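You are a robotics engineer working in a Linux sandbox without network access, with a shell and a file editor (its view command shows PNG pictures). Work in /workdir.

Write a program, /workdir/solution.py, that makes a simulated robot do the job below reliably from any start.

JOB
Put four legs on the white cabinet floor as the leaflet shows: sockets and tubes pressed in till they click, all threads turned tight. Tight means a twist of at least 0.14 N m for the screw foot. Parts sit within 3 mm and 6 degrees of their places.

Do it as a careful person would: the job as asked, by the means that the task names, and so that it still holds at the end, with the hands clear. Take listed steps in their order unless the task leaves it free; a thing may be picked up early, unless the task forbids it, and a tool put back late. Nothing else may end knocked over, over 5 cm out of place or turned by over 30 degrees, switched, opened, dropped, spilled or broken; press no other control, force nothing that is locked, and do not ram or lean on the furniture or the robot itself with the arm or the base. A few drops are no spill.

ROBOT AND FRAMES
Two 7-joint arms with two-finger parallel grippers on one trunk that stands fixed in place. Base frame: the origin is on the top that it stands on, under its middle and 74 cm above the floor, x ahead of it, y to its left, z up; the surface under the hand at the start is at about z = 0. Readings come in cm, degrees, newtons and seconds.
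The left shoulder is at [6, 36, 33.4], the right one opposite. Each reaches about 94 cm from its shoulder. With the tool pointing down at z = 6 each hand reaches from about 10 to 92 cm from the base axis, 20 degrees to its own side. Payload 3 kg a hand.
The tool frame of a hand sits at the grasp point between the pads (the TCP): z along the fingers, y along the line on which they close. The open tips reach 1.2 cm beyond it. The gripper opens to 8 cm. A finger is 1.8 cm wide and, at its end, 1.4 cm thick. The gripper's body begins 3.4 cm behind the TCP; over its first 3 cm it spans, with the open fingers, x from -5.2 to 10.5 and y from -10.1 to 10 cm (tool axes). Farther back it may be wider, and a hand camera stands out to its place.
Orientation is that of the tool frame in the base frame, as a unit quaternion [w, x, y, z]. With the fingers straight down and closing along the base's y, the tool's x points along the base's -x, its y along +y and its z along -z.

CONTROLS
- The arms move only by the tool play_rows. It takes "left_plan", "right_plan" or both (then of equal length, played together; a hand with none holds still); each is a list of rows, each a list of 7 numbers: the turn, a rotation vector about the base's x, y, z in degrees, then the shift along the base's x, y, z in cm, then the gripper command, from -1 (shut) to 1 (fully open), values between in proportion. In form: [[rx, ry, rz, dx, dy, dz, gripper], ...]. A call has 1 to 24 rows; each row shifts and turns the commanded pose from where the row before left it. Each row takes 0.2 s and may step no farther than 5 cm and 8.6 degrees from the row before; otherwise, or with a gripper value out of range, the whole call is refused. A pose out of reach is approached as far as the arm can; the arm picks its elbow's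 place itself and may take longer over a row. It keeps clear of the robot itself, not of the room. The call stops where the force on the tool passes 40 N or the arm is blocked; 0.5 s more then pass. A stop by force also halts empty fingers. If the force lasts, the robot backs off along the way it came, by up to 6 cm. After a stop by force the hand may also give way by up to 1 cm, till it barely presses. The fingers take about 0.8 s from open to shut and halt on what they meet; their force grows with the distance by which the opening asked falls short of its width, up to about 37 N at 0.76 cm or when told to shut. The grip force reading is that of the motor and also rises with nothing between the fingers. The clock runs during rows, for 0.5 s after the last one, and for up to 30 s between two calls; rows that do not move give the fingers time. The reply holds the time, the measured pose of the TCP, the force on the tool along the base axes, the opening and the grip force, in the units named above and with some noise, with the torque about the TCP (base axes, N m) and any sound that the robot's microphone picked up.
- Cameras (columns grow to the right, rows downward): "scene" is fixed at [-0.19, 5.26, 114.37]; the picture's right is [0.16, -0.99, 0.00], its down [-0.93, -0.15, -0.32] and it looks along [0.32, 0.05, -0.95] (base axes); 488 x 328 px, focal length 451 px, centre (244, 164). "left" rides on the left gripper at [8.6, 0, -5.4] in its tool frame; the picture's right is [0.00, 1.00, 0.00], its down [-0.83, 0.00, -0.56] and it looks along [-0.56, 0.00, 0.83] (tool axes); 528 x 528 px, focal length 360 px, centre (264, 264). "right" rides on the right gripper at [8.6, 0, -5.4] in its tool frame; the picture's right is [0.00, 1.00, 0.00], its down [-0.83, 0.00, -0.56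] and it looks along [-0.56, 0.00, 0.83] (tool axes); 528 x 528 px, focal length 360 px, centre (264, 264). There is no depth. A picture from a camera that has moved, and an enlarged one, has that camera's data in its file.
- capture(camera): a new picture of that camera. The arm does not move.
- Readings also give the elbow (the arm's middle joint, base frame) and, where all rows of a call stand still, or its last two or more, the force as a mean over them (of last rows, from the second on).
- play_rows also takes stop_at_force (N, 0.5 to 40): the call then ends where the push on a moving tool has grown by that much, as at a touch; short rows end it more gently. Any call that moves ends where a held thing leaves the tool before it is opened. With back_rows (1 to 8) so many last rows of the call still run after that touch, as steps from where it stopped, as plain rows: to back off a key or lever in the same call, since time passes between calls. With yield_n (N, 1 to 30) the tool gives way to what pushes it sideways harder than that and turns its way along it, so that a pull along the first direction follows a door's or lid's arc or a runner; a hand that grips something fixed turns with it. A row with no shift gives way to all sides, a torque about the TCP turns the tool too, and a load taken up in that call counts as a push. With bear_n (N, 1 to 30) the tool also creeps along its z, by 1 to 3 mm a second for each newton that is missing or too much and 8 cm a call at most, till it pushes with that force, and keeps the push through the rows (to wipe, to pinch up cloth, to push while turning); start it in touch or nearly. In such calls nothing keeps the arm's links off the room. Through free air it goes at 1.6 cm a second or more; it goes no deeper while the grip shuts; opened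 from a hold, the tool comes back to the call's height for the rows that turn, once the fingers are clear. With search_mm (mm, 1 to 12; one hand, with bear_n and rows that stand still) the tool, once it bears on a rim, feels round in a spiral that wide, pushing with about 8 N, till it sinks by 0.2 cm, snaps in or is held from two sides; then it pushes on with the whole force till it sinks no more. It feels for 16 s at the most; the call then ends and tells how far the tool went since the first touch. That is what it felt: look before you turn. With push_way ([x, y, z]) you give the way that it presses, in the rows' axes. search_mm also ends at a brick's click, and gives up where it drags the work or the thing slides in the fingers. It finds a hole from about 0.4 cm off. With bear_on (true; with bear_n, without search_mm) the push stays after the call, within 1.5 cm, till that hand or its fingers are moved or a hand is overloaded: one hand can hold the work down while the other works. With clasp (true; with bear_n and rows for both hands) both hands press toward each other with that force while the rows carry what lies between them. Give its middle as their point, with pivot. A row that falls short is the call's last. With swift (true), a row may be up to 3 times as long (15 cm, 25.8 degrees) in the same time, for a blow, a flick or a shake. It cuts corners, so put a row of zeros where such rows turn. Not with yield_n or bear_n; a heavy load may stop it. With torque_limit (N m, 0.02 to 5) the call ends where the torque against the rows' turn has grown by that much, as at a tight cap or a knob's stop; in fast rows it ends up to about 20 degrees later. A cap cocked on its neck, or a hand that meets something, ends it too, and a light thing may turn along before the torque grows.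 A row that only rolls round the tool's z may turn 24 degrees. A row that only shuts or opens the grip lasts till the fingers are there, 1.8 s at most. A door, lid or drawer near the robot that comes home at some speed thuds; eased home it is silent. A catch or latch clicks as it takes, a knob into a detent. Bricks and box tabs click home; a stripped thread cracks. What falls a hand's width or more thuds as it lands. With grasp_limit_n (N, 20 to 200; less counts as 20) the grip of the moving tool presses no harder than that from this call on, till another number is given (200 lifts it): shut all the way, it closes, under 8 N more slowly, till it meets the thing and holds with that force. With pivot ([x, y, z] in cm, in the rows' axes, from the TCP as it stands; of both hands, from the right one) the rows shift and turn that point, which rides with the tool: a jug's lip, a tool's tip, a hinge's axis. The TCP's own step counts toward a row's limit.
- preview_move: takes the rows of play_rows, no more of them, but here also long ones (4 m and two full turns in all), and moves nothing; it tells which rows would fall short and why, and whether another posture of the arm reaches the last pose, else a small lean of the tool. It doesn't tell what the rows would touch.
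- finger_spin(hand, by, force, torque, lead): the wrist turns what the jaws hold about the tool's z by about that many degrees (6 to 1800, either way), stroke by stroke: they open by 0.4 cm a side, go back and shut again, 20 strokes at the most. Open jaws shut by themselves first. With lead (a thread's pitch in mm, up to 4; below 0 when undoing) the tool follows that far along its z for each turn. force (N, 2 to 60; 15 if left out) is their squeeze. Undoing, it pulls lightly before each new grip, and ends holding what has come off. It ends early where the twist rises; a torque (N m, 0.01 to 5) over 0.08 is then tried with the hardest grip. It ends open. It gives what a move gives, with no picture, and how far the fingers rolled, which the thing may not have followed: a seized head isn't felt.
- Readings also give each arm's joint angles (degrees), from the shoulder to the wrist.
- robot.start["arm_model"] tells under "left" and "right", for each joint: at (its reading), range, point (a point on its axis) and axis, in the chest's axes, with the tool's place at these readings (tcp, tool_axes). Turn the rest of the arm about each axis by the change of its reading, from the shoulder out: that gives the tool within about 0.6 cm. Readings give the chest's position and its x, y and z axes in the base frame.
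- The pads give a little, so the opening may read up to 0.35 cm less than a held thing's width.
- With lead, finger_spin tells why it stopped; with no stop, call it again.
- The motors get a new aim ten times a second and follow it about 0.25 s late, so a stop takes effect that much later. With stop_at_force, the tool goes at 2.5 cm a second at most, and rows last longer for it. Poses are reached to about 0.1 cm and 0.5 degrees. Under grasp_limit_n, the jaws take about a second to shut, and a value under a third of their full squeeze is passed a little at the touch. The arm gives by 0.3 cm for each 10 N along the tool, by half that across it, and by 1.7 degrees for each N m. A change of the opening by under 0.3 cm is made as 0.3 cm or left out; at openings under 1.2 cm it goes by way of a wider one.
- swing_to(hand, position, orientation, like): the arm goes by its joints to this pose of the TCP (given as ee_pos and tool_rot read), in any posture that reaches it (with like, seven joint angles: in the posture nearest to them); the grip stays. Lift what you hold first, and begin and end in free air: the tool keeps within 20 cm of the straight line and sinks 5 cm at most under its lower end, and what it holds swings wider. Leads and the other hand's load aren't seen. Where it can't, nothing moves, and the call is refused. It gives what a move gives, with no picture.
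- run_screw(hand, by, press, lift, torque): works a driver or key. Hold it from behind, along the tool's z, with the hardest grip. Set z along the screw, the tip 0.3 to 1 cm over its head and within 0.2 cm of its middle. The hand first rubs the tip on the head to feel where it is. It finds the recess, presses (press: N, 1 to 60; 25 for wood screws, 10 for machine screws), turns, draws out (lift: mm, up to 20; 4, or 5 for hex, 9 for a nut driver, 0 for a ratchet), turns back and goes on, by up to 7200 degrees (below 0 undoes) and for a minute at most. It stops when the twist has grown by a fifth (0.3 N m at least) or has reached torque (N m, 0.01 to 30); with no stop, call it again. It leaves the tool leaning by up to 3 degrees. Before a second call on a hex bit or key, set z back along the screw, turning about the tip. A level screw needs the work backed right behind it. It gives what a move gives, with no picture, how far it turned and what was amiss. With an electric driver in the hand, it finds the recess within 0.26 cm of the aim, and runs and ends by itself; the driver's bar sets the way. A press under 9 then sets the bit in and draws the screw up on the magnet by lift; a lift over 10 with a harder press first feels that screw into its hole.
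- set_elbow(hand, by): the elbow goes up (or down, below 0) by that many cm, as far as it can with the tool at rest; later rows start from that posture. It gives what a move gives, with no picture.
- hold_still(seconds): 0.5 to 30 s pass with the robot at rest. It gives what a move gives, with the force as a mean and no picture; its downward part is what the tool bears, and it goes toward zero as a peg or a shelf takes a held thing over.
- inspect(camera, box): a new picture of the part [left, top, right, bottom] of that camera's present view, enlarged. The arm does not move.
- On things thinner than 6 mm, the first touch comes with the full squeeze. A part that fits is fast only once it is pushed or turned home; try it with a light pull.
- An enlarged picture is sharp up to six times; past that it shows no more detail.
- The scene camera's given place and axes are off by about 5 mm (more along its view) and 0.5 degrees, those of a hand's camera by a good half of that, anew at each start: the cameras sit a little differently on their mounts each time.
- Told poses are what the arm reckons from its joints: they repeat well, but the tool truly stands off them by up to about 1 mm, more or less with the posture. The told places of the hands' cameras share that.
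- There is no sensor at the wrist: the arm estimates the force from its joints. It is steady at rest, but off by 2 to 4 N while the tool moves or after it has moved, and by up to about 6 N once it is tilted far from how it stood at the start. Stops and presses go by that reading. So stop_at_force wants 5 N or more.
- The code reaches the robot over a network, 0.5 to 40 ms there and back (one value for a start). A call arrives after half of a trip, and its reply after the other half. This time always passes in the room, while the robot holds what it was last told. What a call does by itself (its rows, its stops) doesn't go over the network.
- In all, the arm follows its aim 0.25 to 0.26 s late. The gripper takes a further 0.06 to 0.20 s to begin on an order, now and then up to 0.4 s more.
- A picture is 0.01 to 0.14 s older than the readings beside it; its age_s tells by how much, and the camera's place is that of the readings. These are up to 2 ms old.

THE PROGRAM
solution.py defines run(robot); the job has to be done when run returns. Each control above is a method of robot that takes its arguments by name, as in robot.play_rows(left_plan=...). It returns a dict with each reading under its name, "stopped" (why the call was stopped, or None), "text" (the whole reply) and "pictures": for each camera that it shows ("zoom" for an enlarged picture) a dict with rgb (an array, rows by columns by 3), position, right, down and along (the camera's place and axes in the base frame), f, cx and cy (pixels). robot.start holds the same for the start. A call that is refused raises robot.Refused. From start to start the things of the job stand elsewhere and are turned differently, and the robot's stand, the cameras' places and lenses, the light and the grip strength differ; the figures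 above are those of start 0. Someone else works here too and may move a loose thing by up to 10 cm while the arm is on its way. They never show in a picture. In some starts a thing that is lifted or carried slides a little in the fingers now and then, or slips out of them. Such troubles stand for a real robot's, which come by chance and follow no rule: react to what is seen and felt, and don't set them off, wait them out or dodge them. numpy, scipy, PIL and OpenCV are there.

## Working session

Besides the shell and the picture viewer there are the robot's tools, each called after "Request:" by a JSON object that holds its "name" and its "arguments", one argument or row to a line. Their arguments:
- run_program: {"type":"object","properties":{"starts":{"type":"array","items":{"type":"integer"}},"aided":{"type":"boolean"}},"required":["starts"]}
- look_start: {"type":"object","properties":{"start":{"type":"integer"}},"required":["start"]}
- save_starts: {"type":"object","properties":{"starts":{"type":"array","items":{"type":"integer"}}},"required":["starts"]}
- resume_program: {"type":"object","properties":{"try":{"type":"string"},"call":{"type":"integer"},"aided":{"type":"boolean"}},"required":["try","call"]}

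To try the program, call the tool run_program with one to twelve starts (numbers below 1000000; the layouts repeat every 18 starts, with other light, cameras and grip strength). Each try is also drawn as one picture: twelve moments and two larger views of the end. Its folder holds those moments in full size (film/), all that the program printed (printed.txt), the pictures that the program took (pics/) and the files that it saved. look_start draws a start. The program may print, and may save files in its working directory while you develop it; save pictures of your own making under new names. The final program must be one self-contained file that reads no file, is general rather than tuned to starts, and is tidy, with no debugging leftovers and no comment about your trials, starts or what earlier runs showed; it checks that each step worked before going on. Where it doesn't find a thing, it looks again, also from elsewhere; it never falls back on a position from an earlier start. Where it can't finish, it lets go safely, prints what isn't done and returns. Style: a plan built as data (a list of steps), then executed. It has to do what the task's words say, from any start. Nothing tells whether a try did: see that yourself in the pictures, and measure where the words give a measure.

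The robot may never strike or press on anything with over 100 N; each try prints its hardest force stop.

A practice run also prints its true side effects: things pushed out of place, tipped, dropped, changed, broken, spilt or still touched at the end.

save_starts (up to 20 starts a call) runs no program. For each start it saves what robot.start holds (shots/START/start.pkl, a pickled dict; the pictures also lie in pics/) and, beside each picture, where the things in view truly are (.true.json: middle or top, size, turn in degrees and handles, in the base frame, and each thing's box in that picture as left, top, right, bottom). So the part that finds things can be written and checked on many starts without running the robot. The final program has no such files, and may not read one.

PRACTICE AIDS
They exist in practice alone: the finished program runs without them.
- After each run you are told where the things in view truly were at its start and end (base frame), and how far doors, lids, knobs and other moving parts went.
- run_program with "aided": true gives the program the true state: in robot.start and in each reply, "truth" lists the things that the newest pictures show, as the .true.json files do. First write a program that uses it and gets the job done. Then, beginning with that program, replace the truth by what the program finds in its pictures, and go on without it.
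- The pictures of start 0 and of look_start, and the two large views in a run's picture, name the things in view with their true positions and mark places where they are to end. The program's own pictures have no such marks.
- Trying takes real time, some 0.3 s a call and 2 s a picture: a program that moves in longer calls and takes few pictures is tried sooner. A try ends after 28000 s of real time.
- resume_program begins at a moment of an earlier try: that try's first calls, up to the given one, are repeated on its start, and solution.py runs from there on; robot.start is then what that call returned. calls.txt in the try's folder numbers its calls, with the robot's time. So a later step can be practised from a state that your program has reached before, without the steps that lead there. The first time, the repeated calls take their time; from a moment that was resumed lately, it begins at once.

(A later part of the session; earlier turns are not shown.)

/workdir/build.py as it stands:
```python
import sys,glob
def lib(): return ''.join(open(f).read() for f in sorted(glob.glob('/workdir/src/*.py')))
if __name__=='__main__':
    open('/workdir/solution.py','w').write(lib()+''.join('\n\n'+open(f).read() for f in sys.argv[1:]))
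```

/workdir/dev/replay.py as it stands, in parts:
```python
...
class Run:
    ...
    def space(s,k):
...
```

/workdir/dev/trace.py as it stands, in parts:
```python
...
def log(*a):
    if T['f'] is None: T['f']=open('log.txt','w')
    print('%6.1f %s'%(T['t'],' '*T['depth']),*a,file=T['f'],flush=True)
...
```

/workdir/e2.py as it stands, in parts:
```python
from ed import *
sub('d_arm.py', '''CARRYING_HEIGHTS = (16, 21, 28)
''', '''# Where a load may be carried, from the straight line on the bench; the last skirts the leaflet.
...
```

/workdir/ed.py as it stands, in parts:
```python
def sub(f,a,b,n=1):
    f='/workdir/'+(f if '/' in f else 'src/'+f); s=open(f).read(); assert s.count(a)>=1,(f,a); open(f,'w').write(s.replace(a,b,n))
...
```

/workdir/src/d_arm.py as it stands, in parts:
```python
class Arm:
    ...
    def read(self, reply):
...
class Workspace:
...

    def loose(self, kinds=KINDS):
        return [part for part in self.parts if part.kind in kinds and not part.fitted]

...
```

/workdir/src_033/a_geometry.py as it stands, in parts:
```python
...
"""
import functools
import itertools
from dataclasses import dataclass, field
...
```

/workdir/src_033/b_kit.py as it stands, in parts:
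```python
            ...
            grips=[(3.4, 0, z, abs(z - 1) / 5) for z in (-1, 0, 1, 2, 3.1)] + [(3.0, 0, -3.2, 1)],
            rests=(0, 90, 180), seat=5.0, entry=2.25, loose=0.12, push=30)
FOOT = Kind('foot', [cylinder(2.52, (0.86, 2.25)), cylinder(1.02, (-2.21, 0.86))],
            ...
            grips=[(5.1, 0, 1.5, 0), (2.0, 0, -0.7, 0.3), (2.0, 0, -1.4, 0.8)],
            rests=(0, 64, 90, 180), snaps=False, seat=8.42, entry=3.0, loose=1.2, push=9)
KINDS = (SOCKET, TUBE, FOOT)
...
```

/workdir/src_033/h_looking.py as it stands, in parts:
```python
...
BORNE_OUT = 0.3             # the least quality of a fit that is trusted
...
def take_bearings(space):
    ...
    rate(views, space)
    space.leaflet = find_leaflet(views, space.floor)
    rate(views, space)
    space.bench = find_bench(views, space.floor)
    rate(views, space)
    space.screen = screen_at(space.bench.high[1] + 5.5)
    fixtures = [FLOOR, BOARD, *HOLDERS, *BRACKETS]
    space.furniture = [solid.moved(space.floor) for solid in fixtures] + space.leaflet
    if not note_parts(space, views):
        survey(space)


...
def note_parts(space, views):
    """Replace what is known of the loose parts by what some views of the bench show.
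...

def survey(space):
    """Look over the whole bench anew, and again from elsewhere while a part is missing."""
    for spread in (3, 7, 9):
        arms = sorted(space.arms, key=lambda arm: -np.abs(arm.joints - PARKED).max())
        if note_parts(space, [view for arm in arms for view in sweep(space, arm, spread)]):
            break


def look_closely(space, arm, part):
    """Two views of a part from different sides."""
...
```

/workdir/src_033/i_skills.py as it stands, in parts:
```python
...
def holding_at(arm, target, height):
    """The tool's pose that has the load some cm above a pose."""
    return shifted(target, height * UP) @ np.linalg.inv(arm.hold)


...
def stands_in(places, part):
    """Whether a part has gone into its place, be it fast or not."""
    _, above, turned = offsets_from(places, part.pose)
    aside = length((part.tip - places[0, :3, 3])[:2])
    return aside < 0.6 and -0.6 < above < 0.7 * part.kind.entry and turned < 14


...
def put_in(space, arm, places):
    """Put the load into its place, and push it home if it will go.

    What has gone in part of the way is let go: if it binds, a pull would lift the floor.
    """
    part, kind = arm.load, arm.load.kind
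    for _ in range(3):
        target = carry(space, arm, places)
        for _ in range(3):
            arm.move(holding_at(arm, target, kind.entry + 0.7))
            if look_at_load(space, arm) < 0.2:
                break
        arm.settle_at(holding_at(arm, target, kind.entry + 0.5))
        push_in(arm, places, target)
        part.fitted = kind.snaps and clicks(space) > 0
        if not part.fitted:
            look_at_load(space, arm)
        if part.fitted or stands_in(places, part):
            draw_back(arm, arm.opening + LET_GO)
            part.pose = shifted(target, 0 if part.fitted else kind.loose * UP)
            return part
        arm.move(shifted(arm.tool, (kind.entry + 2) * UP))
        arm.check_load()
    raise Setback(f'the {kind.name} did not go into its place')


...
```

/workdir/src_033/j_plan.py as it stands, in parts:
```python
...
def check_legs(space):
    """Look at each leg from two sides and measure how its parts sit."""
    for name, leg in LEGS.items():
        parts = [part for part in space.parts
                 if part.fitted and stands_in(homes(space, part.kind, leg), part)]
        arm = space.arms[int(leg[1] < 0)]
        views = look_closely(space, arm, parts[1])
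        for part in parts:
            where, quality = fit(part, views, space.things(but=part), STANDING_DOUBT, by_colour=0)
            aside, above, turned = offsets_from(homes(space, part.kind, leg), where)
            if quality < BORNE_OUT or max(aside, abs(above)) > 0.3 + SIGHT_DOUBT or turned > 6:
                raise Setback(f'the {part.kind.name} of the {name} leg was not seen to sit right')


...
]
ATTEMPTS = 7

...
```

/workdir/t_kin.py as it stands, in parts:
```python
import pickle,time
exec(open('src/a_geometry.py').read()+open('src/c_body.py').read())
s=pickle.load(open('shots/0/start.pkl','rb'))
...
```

```bash
cd /workdir; sed -n 166,215p runs/038_start154/log.txt | cut -c1-240; python - <<'E'
import re,glob
import numpy as np
# all first lowerings/search results of tubes
for f in sorted(glob.glob('/workdir/runs/0[23]*/log.txt')):
    L=open(f).read().splitlines(); kind=None
    for i,l in enumerate(L):
        m=re.search('======== (\w+)',l)
        if m: kind=m.group(1)
        if '[10, 4]' in l and kind=='tube':
            w=re.search(r'went: (\[.*?\])',l)
            dz=eval(w.group(1))[2] if w else None
            if dz is None or dz>-1.2: print(f.split('/')[-2],l[:150].strip(),'\n      prev',L[i-1][:110].strip(),'\n      next',L[i+1][:170].strip())
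E
```

```text
 660.3  fit_part ======== tube [ -7.5 -11.5   0. ] call 451
 660.3    next_grasp -> left tube [ 44.28 -27.03   3.17] t90 q0.65 ASIDE c8.0 w3.0 z-3.2 s0.0 p90 slant0 o4.0 (1.2s cpu)
 668.2    recognise -> (np.True_, [90, 91], 'tube [ 44.37 -27.09   3.25] t91 q0.68', 'err [-0.03  0.01  0.05] tilt 91.2/90', 'last 0.67') (0.5s cpu)
 674.0    recognise -> (np.True_, [90, 91, 92], 'tube [ 44.38 -27.08   3.17] t90 q0.71', 'err [-0.02  0.02 -0.03] tilt 90.2/90', 'last 0.76') (0.8s cpu)
 674.0   pick_up left tube [ 44.38 -27.08   3.17] t90 q0.71 ASIDE c7.5 w3.0 z-3.2 s0.0 p90 slant0 o4.0
 681.0    shut o2.85
 684.3   pick_up -> o2.85 (0.0s cpu)
 684.3   lay_aside 
 691.6     look_at_load -> v93 moved 0.09 hold [3.22 0.   0.37] axis [ 1. -0.  0.] q0.85 err [0.06 0.02 0.04] tilt 90.3/91 (0.4s cpu)
 697.5    . play_r [5] [57.27 45.41  2.1 ] F [-0.6  0.7  0.3] o2.81 ['stopped in row 9 (left hand): felt']
 697.5    let go tube [60.05 47.04  1.75] t90 q0.71 tool [57.27 45.41  2.1 ]
 701.7   lay_aside ->  (0.8s cpu)
 701.7    next_grasp -> left tube [59.95 47.04  1.75] t90 q0.71 fit c4.1 w3.4 z2.0 s-0.0 p60 slant30 o5.6 (0.5s cpu)
 707.6    recognise -> (np.False_, [94, 95], 'tube [59.6  47.65  1.67] t90 q0.73', 'err [-0.   -0.05 -0.03] tilt 90.1/90', 'last 0.65') (0.2s cpu)
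 712.6    recognise -> (np.True_, [94, 95, 96], 'tube [59.59 47.66  1.67] t90 q0.80', 'err [-0.01 -0.04 -0.03] tilt 89.7/90', 'last 0.90') (0.4s cpu)
 712.6   pick_up left tube [59.59 47.66  1.67] t90 q0.80 fit c4.4 w3.4 z2.0 s-0.0 p60 slant30 o5.6
 719.1    shut o3.27
 722.5   pick_up -> o3.27 (0.0s cpu)
 729.7     look_at_load -> v97 moved 0.17 hold [-1.8   0.    1.42] axis [ 0.86 -0.   -0.51] q0.94 err [ 0.06 -0.11 -0.04] tilt 0.6/2 (0.1s cpu)
 732.4    look_at_load -> v98 moved 0.10 hold [-1.84  0.    1.37] axis [ 0.87  0.   -0.5 ] q0.80 err [ 0.02 -0.22 -0.06] tilt 0.5/2 (0.3s cpu)
 735.0    . play_r [6] [26.22 -9.76 12.68] F [-2.1  0.2  3.7] o3.27 ['stopped in row 5 (left hand): felt']
 739.5    . play_r [10, 4] [ 26.29 -10.02  12.16] F [-1.  -0.5  3.7] o3.27 ['the left went: [0.07, -0.24, -0.5]', 'stopped in row 3 (left hand): it sank and bears again, or is held from']
 741.2    look_at_load -> v99 moved 0.03 hold [-1.83  0.    1.38] axis [ 0.87 -0.   -0.5 ] q0.79 err [ 0.02 -0.15 -0.01] tilt 0.5/2 (0.3s cpu)
 745.6     look_at_load -> v100 moved 0.12 hold [-1.8   0.    1.44] axis [ 0.86 -0.   -0.51] q0.96 err [-0.03 -0.17 -0.1 ] tilt 0.8/2 (0.1s cpu)
 748.4    look_at_load -> v101 moved 0.09 hold [-1.83  0.    1.39] axis [ 0.87 -0.   -0.5 ] q0.80 err [-0.   -0.12 -0.09] tilt 0.4/2 (0.3s cpu)
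 752.2    . play_r [6] [26.36 -9.99 13.61] F [-0.7 -1.   2.9] o3.31 ['stopped in row 2 (left hand): felt']
 758.3    . play_r [10, 4] [ 26.33 -10.24  11.75] F [-1.6  2.3  2.9] o3.27 ['the left went: [-0.03, -0.23, -1.83]', 'stopped in row 3 (left hand): it sank and bears again, or is held from']
 760.0    look_at_load -> v102 moved 0.04 hold [-1.84  0.    1.36] axis [ 0.87 -0.   -0.5 ] q0.76 err [ 0.04 -0.27 -0.11] tilt 0.6/3 (0.3s cpu)
 764.4     look_at_load -> SLID v103 moved 0.40 hold [-1.9   0.    1.55] axis [ 0.89  0.01 -0.46] q0.81 err [-0.07  0.18 -0.26] tilt 3.1/6 (0.3s cpu)
 767.4    look_at_load -> v104 moved 0.12 hold [-1.92  0.    1.49] axis [ 0.9   0.   -0.44] q0.88 err [-0.02  0.16 -0.18] tilt 1.2/3 (0.3s cpu)
 771.9    . play_r [6] [26.23 -9.93 11.94] F [ 0.5 -5.   2.3] o3.27 ['stopped in row 8 (left hand): felt']
 782.1    . play_r [10, 4] [ 26.24 -10.05  11.65] F [0.  0.3 4.3] o3.27 ['the left went: [0.03, -0.13, -0.22]', 'stopped in row 3 (left hand): it sank and bears again, or is held from']
 785.5    . play_r [30] [26.25 -9.93 11.54] F [-0.1 -1.8  2.3] o3.27 ['heard: snap', 'stopped in row 11 (left hand): felt']
 785.5    let go tube [26.13 -9.44  9.16] t0 q0.80 tool [26.25 -9.93 11.54]
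 789.7   put_in -> (True, 'tube [26.15 -9.47  8.3 ] t0 q0.80') (3.1s cpu)
 789.7  fit_part ======== foot [  7.5 -11.5   0. ] call 535
 789.7    next_grasp -> right foot [ 46.41 -19.23   3.71] t2 q0.69 fit c1.0 w5.1 z1.5 s0.0 p0 slant2 o7.3 (3.5s cpu)
 805.9    recognise -> (np.True_, [105, 106], 'foot [ 46.34 -19.25   3.66] t3 q0.51', 'err [-0.06 -0.05 -0.14] tilt 2.9/0', 'last 0.61') (0.3s cpu)
 811.9    recognise -> (np.True_, [105, 106, 107], 'foot [ 46.35 -19.19   3.72] t2 q0.56', 'err [-0.05  0.01 -0.08] tilt 2.2/0', 'last 0.65') (0.5s cpu)
 811.9   pick_up right foot [ 46.35 -19.19   3.72] t2 q0.56 fit c0.9 w5.1 z1.5 s0.0 p0 slant2 o7.3
 818.8    shut o5.09
 822.1   pick_up -> o5.09 (0.0s cpu)
 825.1     look_at_load -> v108 moved 0.08 hold [0.   0.   1.76] axis [ 0.01  0.   -1.  ] q0.90 err [-0.05  0.04 -0.08] tilt 0.7/2 (0.3s cpu)
 828.0    look_at_load -> v109 moved 0.02 hold [0.01 0.   1.77] axis [ 0.01 -0.   -1.  ] q0.91 err [-0.09  0.01 -0.04] tilt 0.2/2 (0.1s cpu)
 831.7    . play_r [6] [41.14 -9.48 16.39] F [ 0.2 -1.4  0.5] o5.09 ['stopped in row 5 (right hand): felt']
 842.4    . play_r [10, 4] [41.18 -9.48 14.65] F [ 0.1 -0.2  1.3] o5.09 ['the right went: [-0.03, -0.05, -1.03]', 'stopped in row 3 (right hand): it sank and bears again, or is held fro']
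 844.5    . play_r [9] [41.19 -9.47 14.65] F [0.  0.8 0.5] o5.09 ['stopped in row 3 (right hand): felt']
 845.5    look_at_load -> v110 moved 0.12 hold [-0.1   0.    1.77] axis [ 0.01 -0.   -1.  ] q0.91 err [-0.06  0.09 -0.02] tilt 0.5/0 (0.1s cpu)
 845.5    let go foot [41.14 -9.41 12.88] t1 q0.56 tool [41.18 -9.47 14.65]
 850.4   put_in -> (False, 'foot [41.15 -9.48 12.92] t0 q0.56') (0.7s cpu)
032_start129 525.2    . play_r [10, 4] [26.35  0.17 11.83] F [ -6.6 -10.9   4.6] o3.24 ['the left went: [-0.09, 0.41, 0.01]'] 
      prev 506.2    . play_r [6] [26.42 -0.22 13.61] F [ 0.1 -0.8 -2.7] o3.28 ['stopped in row 6 (left hand): felt'] 
      next 528.5    . play_r [30] [26.42 -0.16 11.64] F [ 0.8 -2.3 -2.8] o3.24 ['heard: snap', 'stopped in row 10 (left hand): the force on the tool passed its limit ']
032_start130 392.9    . play_r [10, 4] [40.66 22.81  9.51] F [-2.8 -1.3  7.5] o3.32 ['the left went: [0.04, -0.17, -0.03]'] 
      prev 371.4    . play_r [6] [40.65 23.01 11.39] F [-0.1 -0.2 -2.2] o3.32 ['stopped in row 5 (left hand): felt'] 
      next 396.3    . play_r [30] [40.65 22.86  8.81] F [-5.1 -0.6 33.6] o3.34 ['heard: snap']
032_start131 444.3    . play_r [10, 4] [41.11 13.34 11.69] F [-0.5 -1.5  0.8] o3.33 ['the left went: [-0.07, 0.01, -0.58]', 'stopped in row 3 (left hand): it sank 
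      prev 434.0    . play_r [6] [41.2  13.36 12.46] F [-0.8 -1.5 -0.6] o3.33 ['stopped in row 6 (left hand): felt'] 
      next 449.8    . play_r [30] [41.06 13.05 10.65] F [-0.2 -2.2  1.5] o3.33 ['stopped in row 20 (left hand): felt']
032_start134 523.7    . play_r [10, 4] [26.46 -9.97 10.6 ] F [-3.6  1.9 -2.9] o3.25 ['the right went: [0.09, -0.22, 0.03]', 'stopped in row 3 (right hand): it san 
      prev 515.2    . play_r [6] [26.38 -9.74 12.38] F [-3.   1.9 -5.3] o3.25 ['stopped in row 5 (right hand): felt'] 
      next 526.7    . play_r [30] [26.4  -9.83 10.46] F [-3.4 -0.2 -5.2] o3.25 ['heard: snap', 'stopped in row 8 (right hand): felt']
032_start135 471.7    . play_r [10, 4] [26.37 13.43  9.65] F [-0.6 -0.5  0.3] o3.26 ['the right went: [0.04, 0.14, -1.19]', 'stopped in row 3 (right hand): it san 
      prev 456.3    . play_r [6] [26.32 13.29 10.86] F [-1.8 -1.8  0.2] o3.26 ['stopped in row 7 (right hand): felt'] 
      next 475.1    . play_r [30] [26.27 13.45  9.69] F [-0.8 -1.7  3.1] o3.26 ['heard: pop', 'stopped in row 10 (right hand): felt']
032_start135 561.2    . play_r [10, 4] [26.52 -9.97 10.58] F [-0.7 -1.4  2.7] o3.26 ['the right went: [0.12, -0.22, 0.02]', 'stopped in row 3 (right hand): it san 
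      prev 553.0    . play_r [6] [26.35 -9.76 12.34] F [-0.2 -3.3 -0.1] o3.26 ['stopped in row 5 (right hand): felt'] 
      next 564.2    . play_r [30] [26.43 -9.87 10.44] F [ 0.  -2.   0.4] o3.26 ['heard: snap', 'stopped in row 9 (right hand): felt']
032_start136 477.0    . play_r [10, 4] [41.34 -9.43 10.63] F [ 1.5 -2.2  1.3] o3.44 ['the right went: [0.07, -0.09, -1.07]', 'stopped in row 3 (right hand): it sa 
      prev 472.0    . play_r [6] [41.25 -9.32 11.73] F [-0.6 -2.9  2.5] o3.44 ['stopped in row 8 (right hand): felt'] 
      next 480.3    . play_r [30] [41.35 -9.44 10.51] F [ 1.4 -6.8  1.6] o3.44 ['heard: snap', 'stopped in row 10 (right hand): felt']
032_start137 460.7    . play_r [10, 4] [41.43 -9.68 12.12] F [ 0.6 -2.5 -1.6] o3.44 ['the right went: [0.27, -0.24, -0.15]', 'stopped in row 3 (right hand): it sa 
      prev 454.2    . play_r [6] [41.15 -9.44 12.27] F [-2.4 -0.5 -0.2] o3.44 ['stopped in row 6 (right hand): felt'] 
      next 462.5    look_at_load -> v64 moved 0.08 hold [0.06 0.   2.22] axis [-0.01 -0.01 -1.  ] q0.79 err [-0.01 -0.05 -0.01] tilt 0.7/2 (0.3s cpu)
032_start137 657.9    . play_r [10, 4] [41.34 13.11 10.98] F [-0.8 -1.1  5.5] o3.26 ['the right went: [-0.1, -0.1, -0.01]'] 
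      prev 639.1    . play_r [6] [41.5  13.24 12.81] F [-3.4  0.  -0.3] o3.26 ['stopped in row 7 (right hand): felt'] 
      next 661.0    . play_r [30] [41.38 13.2  10.82] F [ -6.6 -10.   31. ] o3.26 ['heard: snap']
032_start137 1013.4    . play_r [10, 4] [26.22 -9.59 10.74] F [-1.9  0.5 -0.9] o3.32 ['the right went: [-0.05, -0.22, 0.04]', 'stopped in row 3 (right hand): it sa 
      prev 1007.3    . play_r [6] [26.16 -9.38 12.55] F [-0.8  0.2 -0.4] o3.32 ['stopped in row 5 (right hand): felt'] 
      next 1016.5    . play_r [30] [26.24 -9.48 10.59] F [-2.   0.2 -0.1] o3.32 ['heard: snap', 'stopped in row 9 (right hand): felt']
038_start149 510.6    . play_r [10, 4] [26.31 12.46  9.54] F [2.9 0.7 1. ] o3.25 ['the right went: [-0.05, -0.25, 0.01]', 'stopped in row 3 (right hand): it sank 
      prev 496.5    . play_r [6] [26.4  12.7  11.35] F [ 2.2 -1.5  1.3] o3.25 ['stopped in row 6 (right hand): felt'] 
      next 513.6    . play_r [30] [26.33 12.63  9.43] F [ 1.7 -0.5  0.2] o3.25 ['heard: snap', 'stopped in row 9 (right hand): felt']
038_start154 739.5    . play_r [10, 4] [ 26.29 -10.02  12.16] F [-1.  -0.5  3.7] o3.27 ['the left went: [0.07, -0.24, -0.5]', 'stopped in row 3 (left hand): it sa 
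      prev 735.0    . play_r [6] [26.22 -9.76 12.68] F [-2.1  0.2  3.7] o3.27 ['stopped in row 5 (left hand): felt'] 
      next 741.2    look_at_load -> v99 moved 0.03 hold [-1.83  0.    1.38] axis [ 0.87 -0.   -0.5 ] q0.79 err [ 0.02 -0.15 -0.01] tilt 0.5/2 (0.3s cpu)
038_start154 782.1    . play_r [10, 4] [ 26.24 -10.05  11.65] F [0.  0.3 4.3] o3.27 ['the left went: [0.03, -0.13, -0.22]', 'stopped in row 3 (left hand): it sank 
      prev 771.9    . play_r [6] [26.23 -9.93 11.94] F [ 0.5 -5.   2.3] o3.27 ['stopped in row 8 (left hand): felt'] 
      next 785.5    . play_r [30] [26.25 -9.93 11.54] F [-0.1 -1.8  2.3] o3.27 ['heard: snap', 'stopped in row 11 (left hand): felt']
038_start156 518.2    . play_r [10, 4] [41.1  23.71 11.67] F [1.5 1.8 2.5] o3.33 ['the left went: [-0.21, -0.15, 0.04]', 'stopped in row 3 (left hand): it sank an 
      prev 508.0    . play_r [6] [41.26 23.89 13.43] F [-0.3  2.   0.2] o3.33 ['stopped in row 5 (left hand): felt'] 
      next 521.4    . play_r [30] [41.26 23.86 11.5 ] F [ 1.1  1.9 -0.8] o3.33 ['heard: snap', 'stopped in row 9 (left hand): felt']
038_start158 563.0    . play_r [10, 4] [26.24 22.97 11.63] F [-0.2  2.3  1.5] o3.34 ['the right went: [0.02, -0.21, 0.02]', 'stopped in row 3 (right hand): it san 
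      prev 554.5    . play_r [6] [26.23 23.23 13.43] F [-1.1  0.5  1.7] o3.34 ['stopped in row 6 (right hand): felt'] 
      next 566.2    . play_r [30] [26.23 23.14 11.45] F [ 0.1 -0.8 -1.8] o3.31 ['heard: snap', 'stopped in row 10 (right hand): felt']
038_start159 360.3    . play_r [10, 4] [41.    0.55  7.74] F [-2.5  1.5  6.6] o3.32 ['the right went: [-0.06, -0.06, -0.01]', 'stopped in row 3 (right hand): it s 
      prev 351.5    . play_r [6] [41.06  0.58  9.21] F [-2.5  0.5  3. ] o3.32 ['stopped in row 6 (right hand): felt'] 
      next 363.5    . play_r [30] [40.98  0.59  7.74] F [-4.2  0.1  6.6] o3.32 ['stopped in row 10 (right hand): felt']
038_start160 483.8    . play_r [10, 4] [26.15 22.73  9.65] F [ 5.1 -0.1  6.2] o3.25 ['the left went: [-0.06, -0.05, 0.0]'] 
      prev 464.3    . play_r [6] [26.23 22.81 11.46] F [ 4.  -0.5 -3. ] o3.26 ['stopped in row 5 (left hand): felt'] 
      next 486.9    . play_r [30] [26.19 22.79  9.52] F [ 4.1 -1.2 -2.2] o3.25 ['heard: snap', 'stopped in row 9 (left hand): felt']
038_start161 337.2    . play_r [10, 4] [41.01  0.48 10.68] F [-0.1  0.6  0.5] o3.43 ['the left went: [-0.2, 0.04, 0.04]', 'stopped in row 3 (left hand): it sank a 
      prev 328.3    . play_r [6] [41.19  0.46 12.45] F [-3.   1.4  0.9] o3.43 ['stopped in row 5 (left hand): felt'] 
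      next 341.0    . play_r [30] [41.18  0.45 10.55] F [ 0.4  2.  -0.9] o3.43 ['heard: snap', 'stopped in row 13 (left hand): felt']
038_start161 503.0    . play_r [10, 4] [26.35 23.18  9.56] F [-5.2  2.   1.8] o3.33 ['the left went: [0.17, 0.04, 0.03]', 'stopped in row 3 (left hand): it sank a 
      prev 494.6    . play_r [6] [26.17 23.19 11.37] F [-3.4  3.4 -0.2] o3.33 ['stopped in row 5 (left hand): felt'] 
      next 506.0    . play_r [30] [26.27 23.15  9.43] F [-4.4  2.2  1.5] o3.33 ['heard: snap', 'stopped in row 9 (left hand): felt']
038_start161 601.4    . play_r [10, 4] [26.31  0.25 10.54] F [-3.3  6.4  0.4] o3.26 ['the left went: [0.07, 0.01, -0.6]', 'stopped in row 3 (left hand): it sank a 
      prev 589.0    . play_r [6] [26.24  0.26 11.15] F [-4.9  4.4 -1.8] o3.26 ['stopped in row 6 (left hand): felt'] 
      next 604.6    . play_r [30] [26.3   0.21 10.49] F [-3.3  7.  -0.8] o3.26 ['stopped in row 9 (left hand): felt']
038_start162 426.9    . play_r [10, 4] [26.19 22.5   9.6 ] F [-0.1  3.3  0.6] o3.30 ['the left went: [-0.08, -0.21, 0.03]', 'stopped in row 3 (left hand): it sank 
      prev 417.7    . play_r [6] [26.34 22.76 11.43] F [ 0.9  1.6 -0.5] o3.30 ['stopped in row 5 (left hand): felt'] 
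      next 429.9    . play_r [30] [26.18 22.62  9.44] F [ 0.6  2.5 -0.8] o3.30 ['heard: snap', 'stopped in row 9 (left hand): felt']
038_start164 461.9    . play_r [10, 4] [36.39 13.29 10.61] F [-1.6  2.5  2.2] o3.37 ['the left went: [0.08, -0.22, 0.03]', 'stopped in row 3 (left hand): it sank 
      prev 453.9    . play_r [6] [36.28 13.56 12.42] F [ 0.2  1.3 -0.7] o3.37 ['stopped in row 5 (left hand): felt'] 
      next 465.0    . play_r [30] [36.33 13.45 10.46] F [-1.9  1.3  2. ] o3.37 ['heard: snap', 'stopped in row 9 (left hand): felt']
038_start173 339.4    . play_r [10, 4] [41.37 -9.61 10.7 ] F [-1.   1.   1.2] o3.43 ['the right went: [0.13, -0.13, 0.02]', 'stopped in row 3 (right hand): it san 
      prev 331.8    . play_r [6] [41.25 -9.45 12.41] F [ 0.7  0.9 -0.3] o3.43 ['stopped in row 6 (right hand): felt'] 
      next 342.8    . play_r [30] [41.27 -9.53 10.54] F [-1.1 -1.1  0.5] o3.43 ['heard: snap', 'stopped in row 11 (right hand): felt']
038_start173 443.5    . play_r [10, 4] [26.34 13.36  9.5 ] F [1.3 1.7 1.2] o3.31 ['the right went: [0.03, 0.16, 0.02]', 'stopped in row 3 (right hand): it sank an 
      prev 436.2    . play_r [6] [26.29 13.21 11.3 ] F [ 2.   1.6 -0.2] o3.31 ['stopped in row 6 (right hand): felt'] 
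      next 446.6    . play_r [30] [26.33 13.26  9.36] F [0.4 0.9 1.7] o3.29 ['heard: snap', 'stopped in row 10 (right hand): felt']<stdin>:7: SyntaxWarning: invalid escape sequence '\w'
```

```bash
cd /workdir; cp -r src src_bak038; python - <<'E'
from ed import *
sub('a_geometry.py','import functools\n','import contextlib\nimport functools\n')
sub('b_kit.py','seat=5.0, entry=2.25','seat=5.0, entry=2.1')
sub('b_kit.py','seat=8.42, entry=3.0','seat=8.42, entry=2.85')
sub('i_skills.py','-0.6 < above < 0.7 * part.kind.entry and','-0.6 < above < part.kind.entry - 0.3 and')
sub('i_skills.py','holding_at(arm, target, kind.entry + 0.7)','holding_at(arm, target, kind.entry + 0.8)')
sub('i_skills.py','holding_at(arm, target, kind.entry + 0.5)','holding_at(arm, target, kind.entry + 0.6)')
sub('j_plan.py','ATTEMPTS = 7','ATTEMPTS = 10')
sub('h_looking.py','''    if not note_parts(space, views):
        survey(space)
''','''    if not take_stock(space, views):
        survey(space)
''')
sub('h_looking.py','''def survey(space):''','''def take_stock(space, views):
    """Note the parts; if the kit does not add up, look closely at the least certain ones too."""
    if note_parts(space, views):
        return True
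    doubtful = sorted((part for part in space.loose() if part.quality < 2 * BORNE_OUT),
                      key=lambda part: part.quality)
    for part in doubtful[:2]:
        with contextlib.suppress(Setback):
            views = views + look_closely(space, space.arm_by(part.middle), part)
    return bool(doubtful) and note_parts(space, views)


def survey(space):''')
sub('h_looking.py','if note_parts(space, [view for arm in arms','if take_stock(space, [view for arm in arms')
sub('d_arm.py','''    def loose(self, kinds=KINDS):''','''    def arm_by(self, point):
        """The arm on whose side of the bench a point lies."""
        return self.arms[int(point[1] < 0)]

    def loose(self, kinds=KINDS):''')
sub('j_plan.py','''        arm = space.arms[int(leg[1] < 0)]
        views = look_closely(space, arm, parts[1])
''','''        views = look_closely(space, space.arm_by(leg), parts[1])
''')
E
grep -n "entry" src/*.py; cat t_dry.py | head -70
```

```text
src/b_kit.py:24:    entry: float = 0.0      # it meets the mouth of its place this far above home
src/b_kit.py:56:              seat=1.07, entry=1.0, loose=0.12, push=30)
src/b_kit.py:60:            rests=(0, 90, 180), seat=5.0, entry=2.1, loose=0.12, push=30)
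src/b_kit.py:64:            rests=(0, 64, 90, 180), snaps=False, seat=8.42, entry=2.85, loose=1.2, push=9)
src/d_arm.py:209:        Each entry of `onward` holds, for each tool pose, a pose to go to from it. The answer
src/g_grasps.py:150:    above = shifted(tools, (part.kind.entry + 3.5) * UP)
src/i_skills.py:150:    return aside < 0.6 and -0.6 < above < part.kind.entry - 0.3 and turned < 14
src/i_skills.py:164:    if offsets_from(places, part.pose)[1] > 0.55 * kind.entry:
src/i_skills.py:184:            arm.move(holding_at(arm, target, kind.entry + 0.8))
src/i_skills.py:187:        arm.settle_at(holding_at(arm, target, kind.entry + 0.6))
src/i_skills.py:196:        arm.move(shifted(arm.tool, (kind.entry + 2) * UP))
import build; exec(build.lib()); exec(open('dev/data.py').read())
N=dict(hops=0,ease=0)
def swing(self,q):
    self.trail.append(self.joints); N['hops']+=1; setq(self,q); return True
def setq(a,q):
    a.joints=q; a.tool=a.chain.forward(q)[0]
    if a.load: a.load.pose=a.tool@a.hold
def move(self,goal,**k):
    if sys._getframe(1).f_code.co_name=='ease': N['ease']+=1
    path,miss=self.chain.follow(self.joints[None],goal[None]); setq(self,path[0,-1])
def open_to(self,wd): self.opening=wd
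Arm.swing=swing; Arm.move=move; Arm.open_to=open_to
class V: pass
def take_view(space,arm): v=V(); v.eye=(arm.tool@CAMERA_MOUNT)[:3,3]; return v
def recognise(*a): return True
def look_at_load(*a): return 0
def check_in_place(*a): pass
def pick_up(space,g):
    a=g.arm; a.move(g.part.pose@g.tool); a.opening=g.width; a.load,a.hold=g.part,g.hold; a.move(shifted(a.tool,LIFT*UP))
    if g.cost>7 or not g.fitting: print('   ',g.part.kind.name,g.part.middle.round(),g.arm.name,gdesc(g),'' if g.fitting else 'ASIDE',flush=True)
    N['cost']=N.get('cost',0)+g.cost
def put_in(space,arm,places):
    part=arm.load; t=carry(space,arm,places); arm.move(holding_at(arm,t,0)); draw_back(arm,arm.opening+LET_GO); part.pose=t; part.fitted=part.kind is not FOOT; return part
def fasten(space,part,places):
    a=stand_over(space,part,places); part.fitted=True; N['screw']=N.get('screw','')+a.name[0]
def shove(space,g):
    print('    SHOVE',g.part.kind.name,g.part.middle.round(),g.arm.name,'cost',round(g.cost,1),g.stroke.round(1),flush=True)
    a=g.arm; s=g.part.pose@g.tool; a.move(s); a.move(shifted(s,g.stroke)); a.move(backed_off(a.tool,STAND_OFF)); g.part.pose=shifted(g.part.pose,g.stroke)
_cg=choose_grasp
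def choose_grasp(space,parts,kind,places):
    g=_cg(space,parts,kind,places)
    if g and g.stroke is not None:
        for a in space.arms:
            for p in parts:
                h=plan_grasp(space,a,p,*resting_places(space,a,p),SKEWS,False)
                print('      alt',a.name,h and (round(h.cost,1),gdesc(h)))
    return g
for i in sys.argv[1:]:
    path=DATA[int(i)]; w=world(path); print(i,path[-18:-9],w.floor[:2,3].round(),flush=True); t0=time.time(); N.clear(); N.update(hops=0,ease=0)
    try:
        for a in w.arms: n=len(sweep(w,a)); N['views']=N.get('views',0)+n
        for kind in KINDS:
            for leg in LEGS.values():
                for attempt in range(3):
                    try: fit_part(w,kind,leg,fasten); break
                    except Setback as e: print('   SETBACK',kind.name,leg,e); free_hands(w)
        for name,leg in LEGS.items(): look_closely(w,w.arms[int(leg[1]<0)],[p for p in w.parts if p.kind is TUBE and stands_in(homes(w,TUBE,leg),p)][0])
        withdraw(w)
    except Setback as e: print('   FAIL',e)
    print('   ',{k:round(v,1) if not isinstance(v,str) else v for k,v in N.items()},'%.0fs'%(time.time()-t0),flush=True)
```

```bash
cd /workdir; sed -i 's/kind.entry/kind.entry/' t_dry.py; export OMP_NUM_THREADS=1; (python t_dry.py 0 1 2 3 > d0.txt 2>&1 &) ; python t_dry.py 4 5 6 7 > d1.txt 2>&1; sleep 20; cat d0.txt d1.txt | cut -c1-200; awk 'length>100{print FILENAME": "FNR}' src/*.py; python build.py dev/trace.py; python -c "import solution"
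```

```text
0 0_start12 [34. 12.]
    socket [ 14. -20.   9.] left c10.0 z0.5 s1.7 p90 slant21 o5.2 ASIDE
    socket [60. 59.  9.] left c7.3 z1.4 s0.5 p-90 slant14 o6.1 ASIDE
    socket [60. 53.  9.] left c6.7 z1.4 s0.5 p75 slant29 o6.1 ASIDE
    tube [38. 41. 10.] left c11.4 z1.0 s0.5 p75 slant33 o4.4 
    tube [40. -8. 10.] left c12.4 z2.0 s0.9 p60 slant31 o4.4 ASIDE
    {'hops': 136, 'ease': 0, 'views': 12, 'cost': np.float64(73.3), 'screw': 'llrl'} 52s
1 0_start13 [34.  2.]
    socket [ 21. -35.  11.] left c9.5 z1.8 s0.5 p-60 slant40 o4.9 ASIDE
    tube [42. 24. 11.] right c8.2 z3.1 s0.5 p90 slant30 o5.6 
    foot [31. 56.  9.] left c7.2 z-1.4 s-0.0 p-120 slant59 o4.2 ASIDE
    {'hops': 129, 'ease': 0, 'views': 12, 'cost': np.float64(48.6), 'screw': 'rllr'} 49s
2 0_start14 [34. 12.]
    tube [28. 69.  9.] left c11.0 z-3.2 s0.5 p120 slant41 o4.0 ASIDE
    {'hops': 125, 'ease': 0, 'views': 12, 'cost': np.float64(38.4), 'screw': 'llrl'} 39s
3 0_start15 [34. 12.]
    tube [34. 69.  9.] left c7.6 z2.0 s0.5 p75 slant33 o4.4 
    tube [ 40. -18.  10.] left c10.6 z2.0 s0.5 p90 slant1 o4.4 
    tube [44. 42. 10.] left c7.1 z-1.0 s0.0 p-90 slant180 o4.4 ASIDE
    {'hops': 126, 'ease': 0, 'views': 12, 'cost': np.float64(49.3), 'screw': 'llrl'} 46s
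4 0_start17 [34. 12.]
    tube [34. -8. 10.] right c7.8 z1.0 s0.0 p90 slant2 o4.4 ASIDE
    foot [62. 45.  9.] left c7.5 z-1.4 s-0.0 p-120 slant60 o4.2 ASIDE
    {'hops': 123, 'ease': 0, 'views': 12, 'cost': np.float64(44.1), 'screw': 'llrl'} 46s
5 20_start2 [29.  2.]
    tube [ 38. -31.  10.] left c6.4 z-3.2 s0.0 p-90 slant178 o5.2 ASIDE
    tube [16. 48.  9.] left c11.8 z3.1 s0.5 p-45 slant122 o5.3 ASIDE
    tube [  1. -23.   9.] left c15.4 z3.1 s0.9 p75 slant35 o5.3 ASIDE
    {'hops': 136, 'ease': 0, 'views': 12, 'cost': np.float64(71.1), 'screw': 'rlrr'} 70s
6 20_start7 [34. -8.]
    socket [ 19. -41.  11.] right c7.1 z1.4 s-0.0 p45 slant46 o6.1 
      alt left None
      alt right (np.float64(22.7), 'c22.7 z-3.2 s0.5 p75 slant21 o4.8')
      alt left None
      alt right (np.float64(22.7), 'c22.7 z-3.2 s0.5 p75 slant21 o4.8')
    SHOVE tube [ 26. -27.   3.] left cost 10.9 [7. 0. 0.]
    tube [ 33. -27.  10.] left c8.8 z1.0 s0.5 p90 slant30 o4.4 ASIDE
    {'hops': 121, 'ease': 0, 'views': 12, 'cost': np.float64(41.2), 'screw': 'rlll'} 56s
7 20_start9 [34.  2.]
    tube [42. 33. 10.] right c7.7 z1.0 s0.5 p75 slant34 o4.4 
    foot [ 54. -53.   9.] right c6.8 z-1.4 s-0.0 p-120 slant58 o4.2 ASIDE
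    {'hops': 122, 'ease': 0, 'views': 12, 'cost': np.float64(41.3), 'screw': 'rllr'} 41s
```

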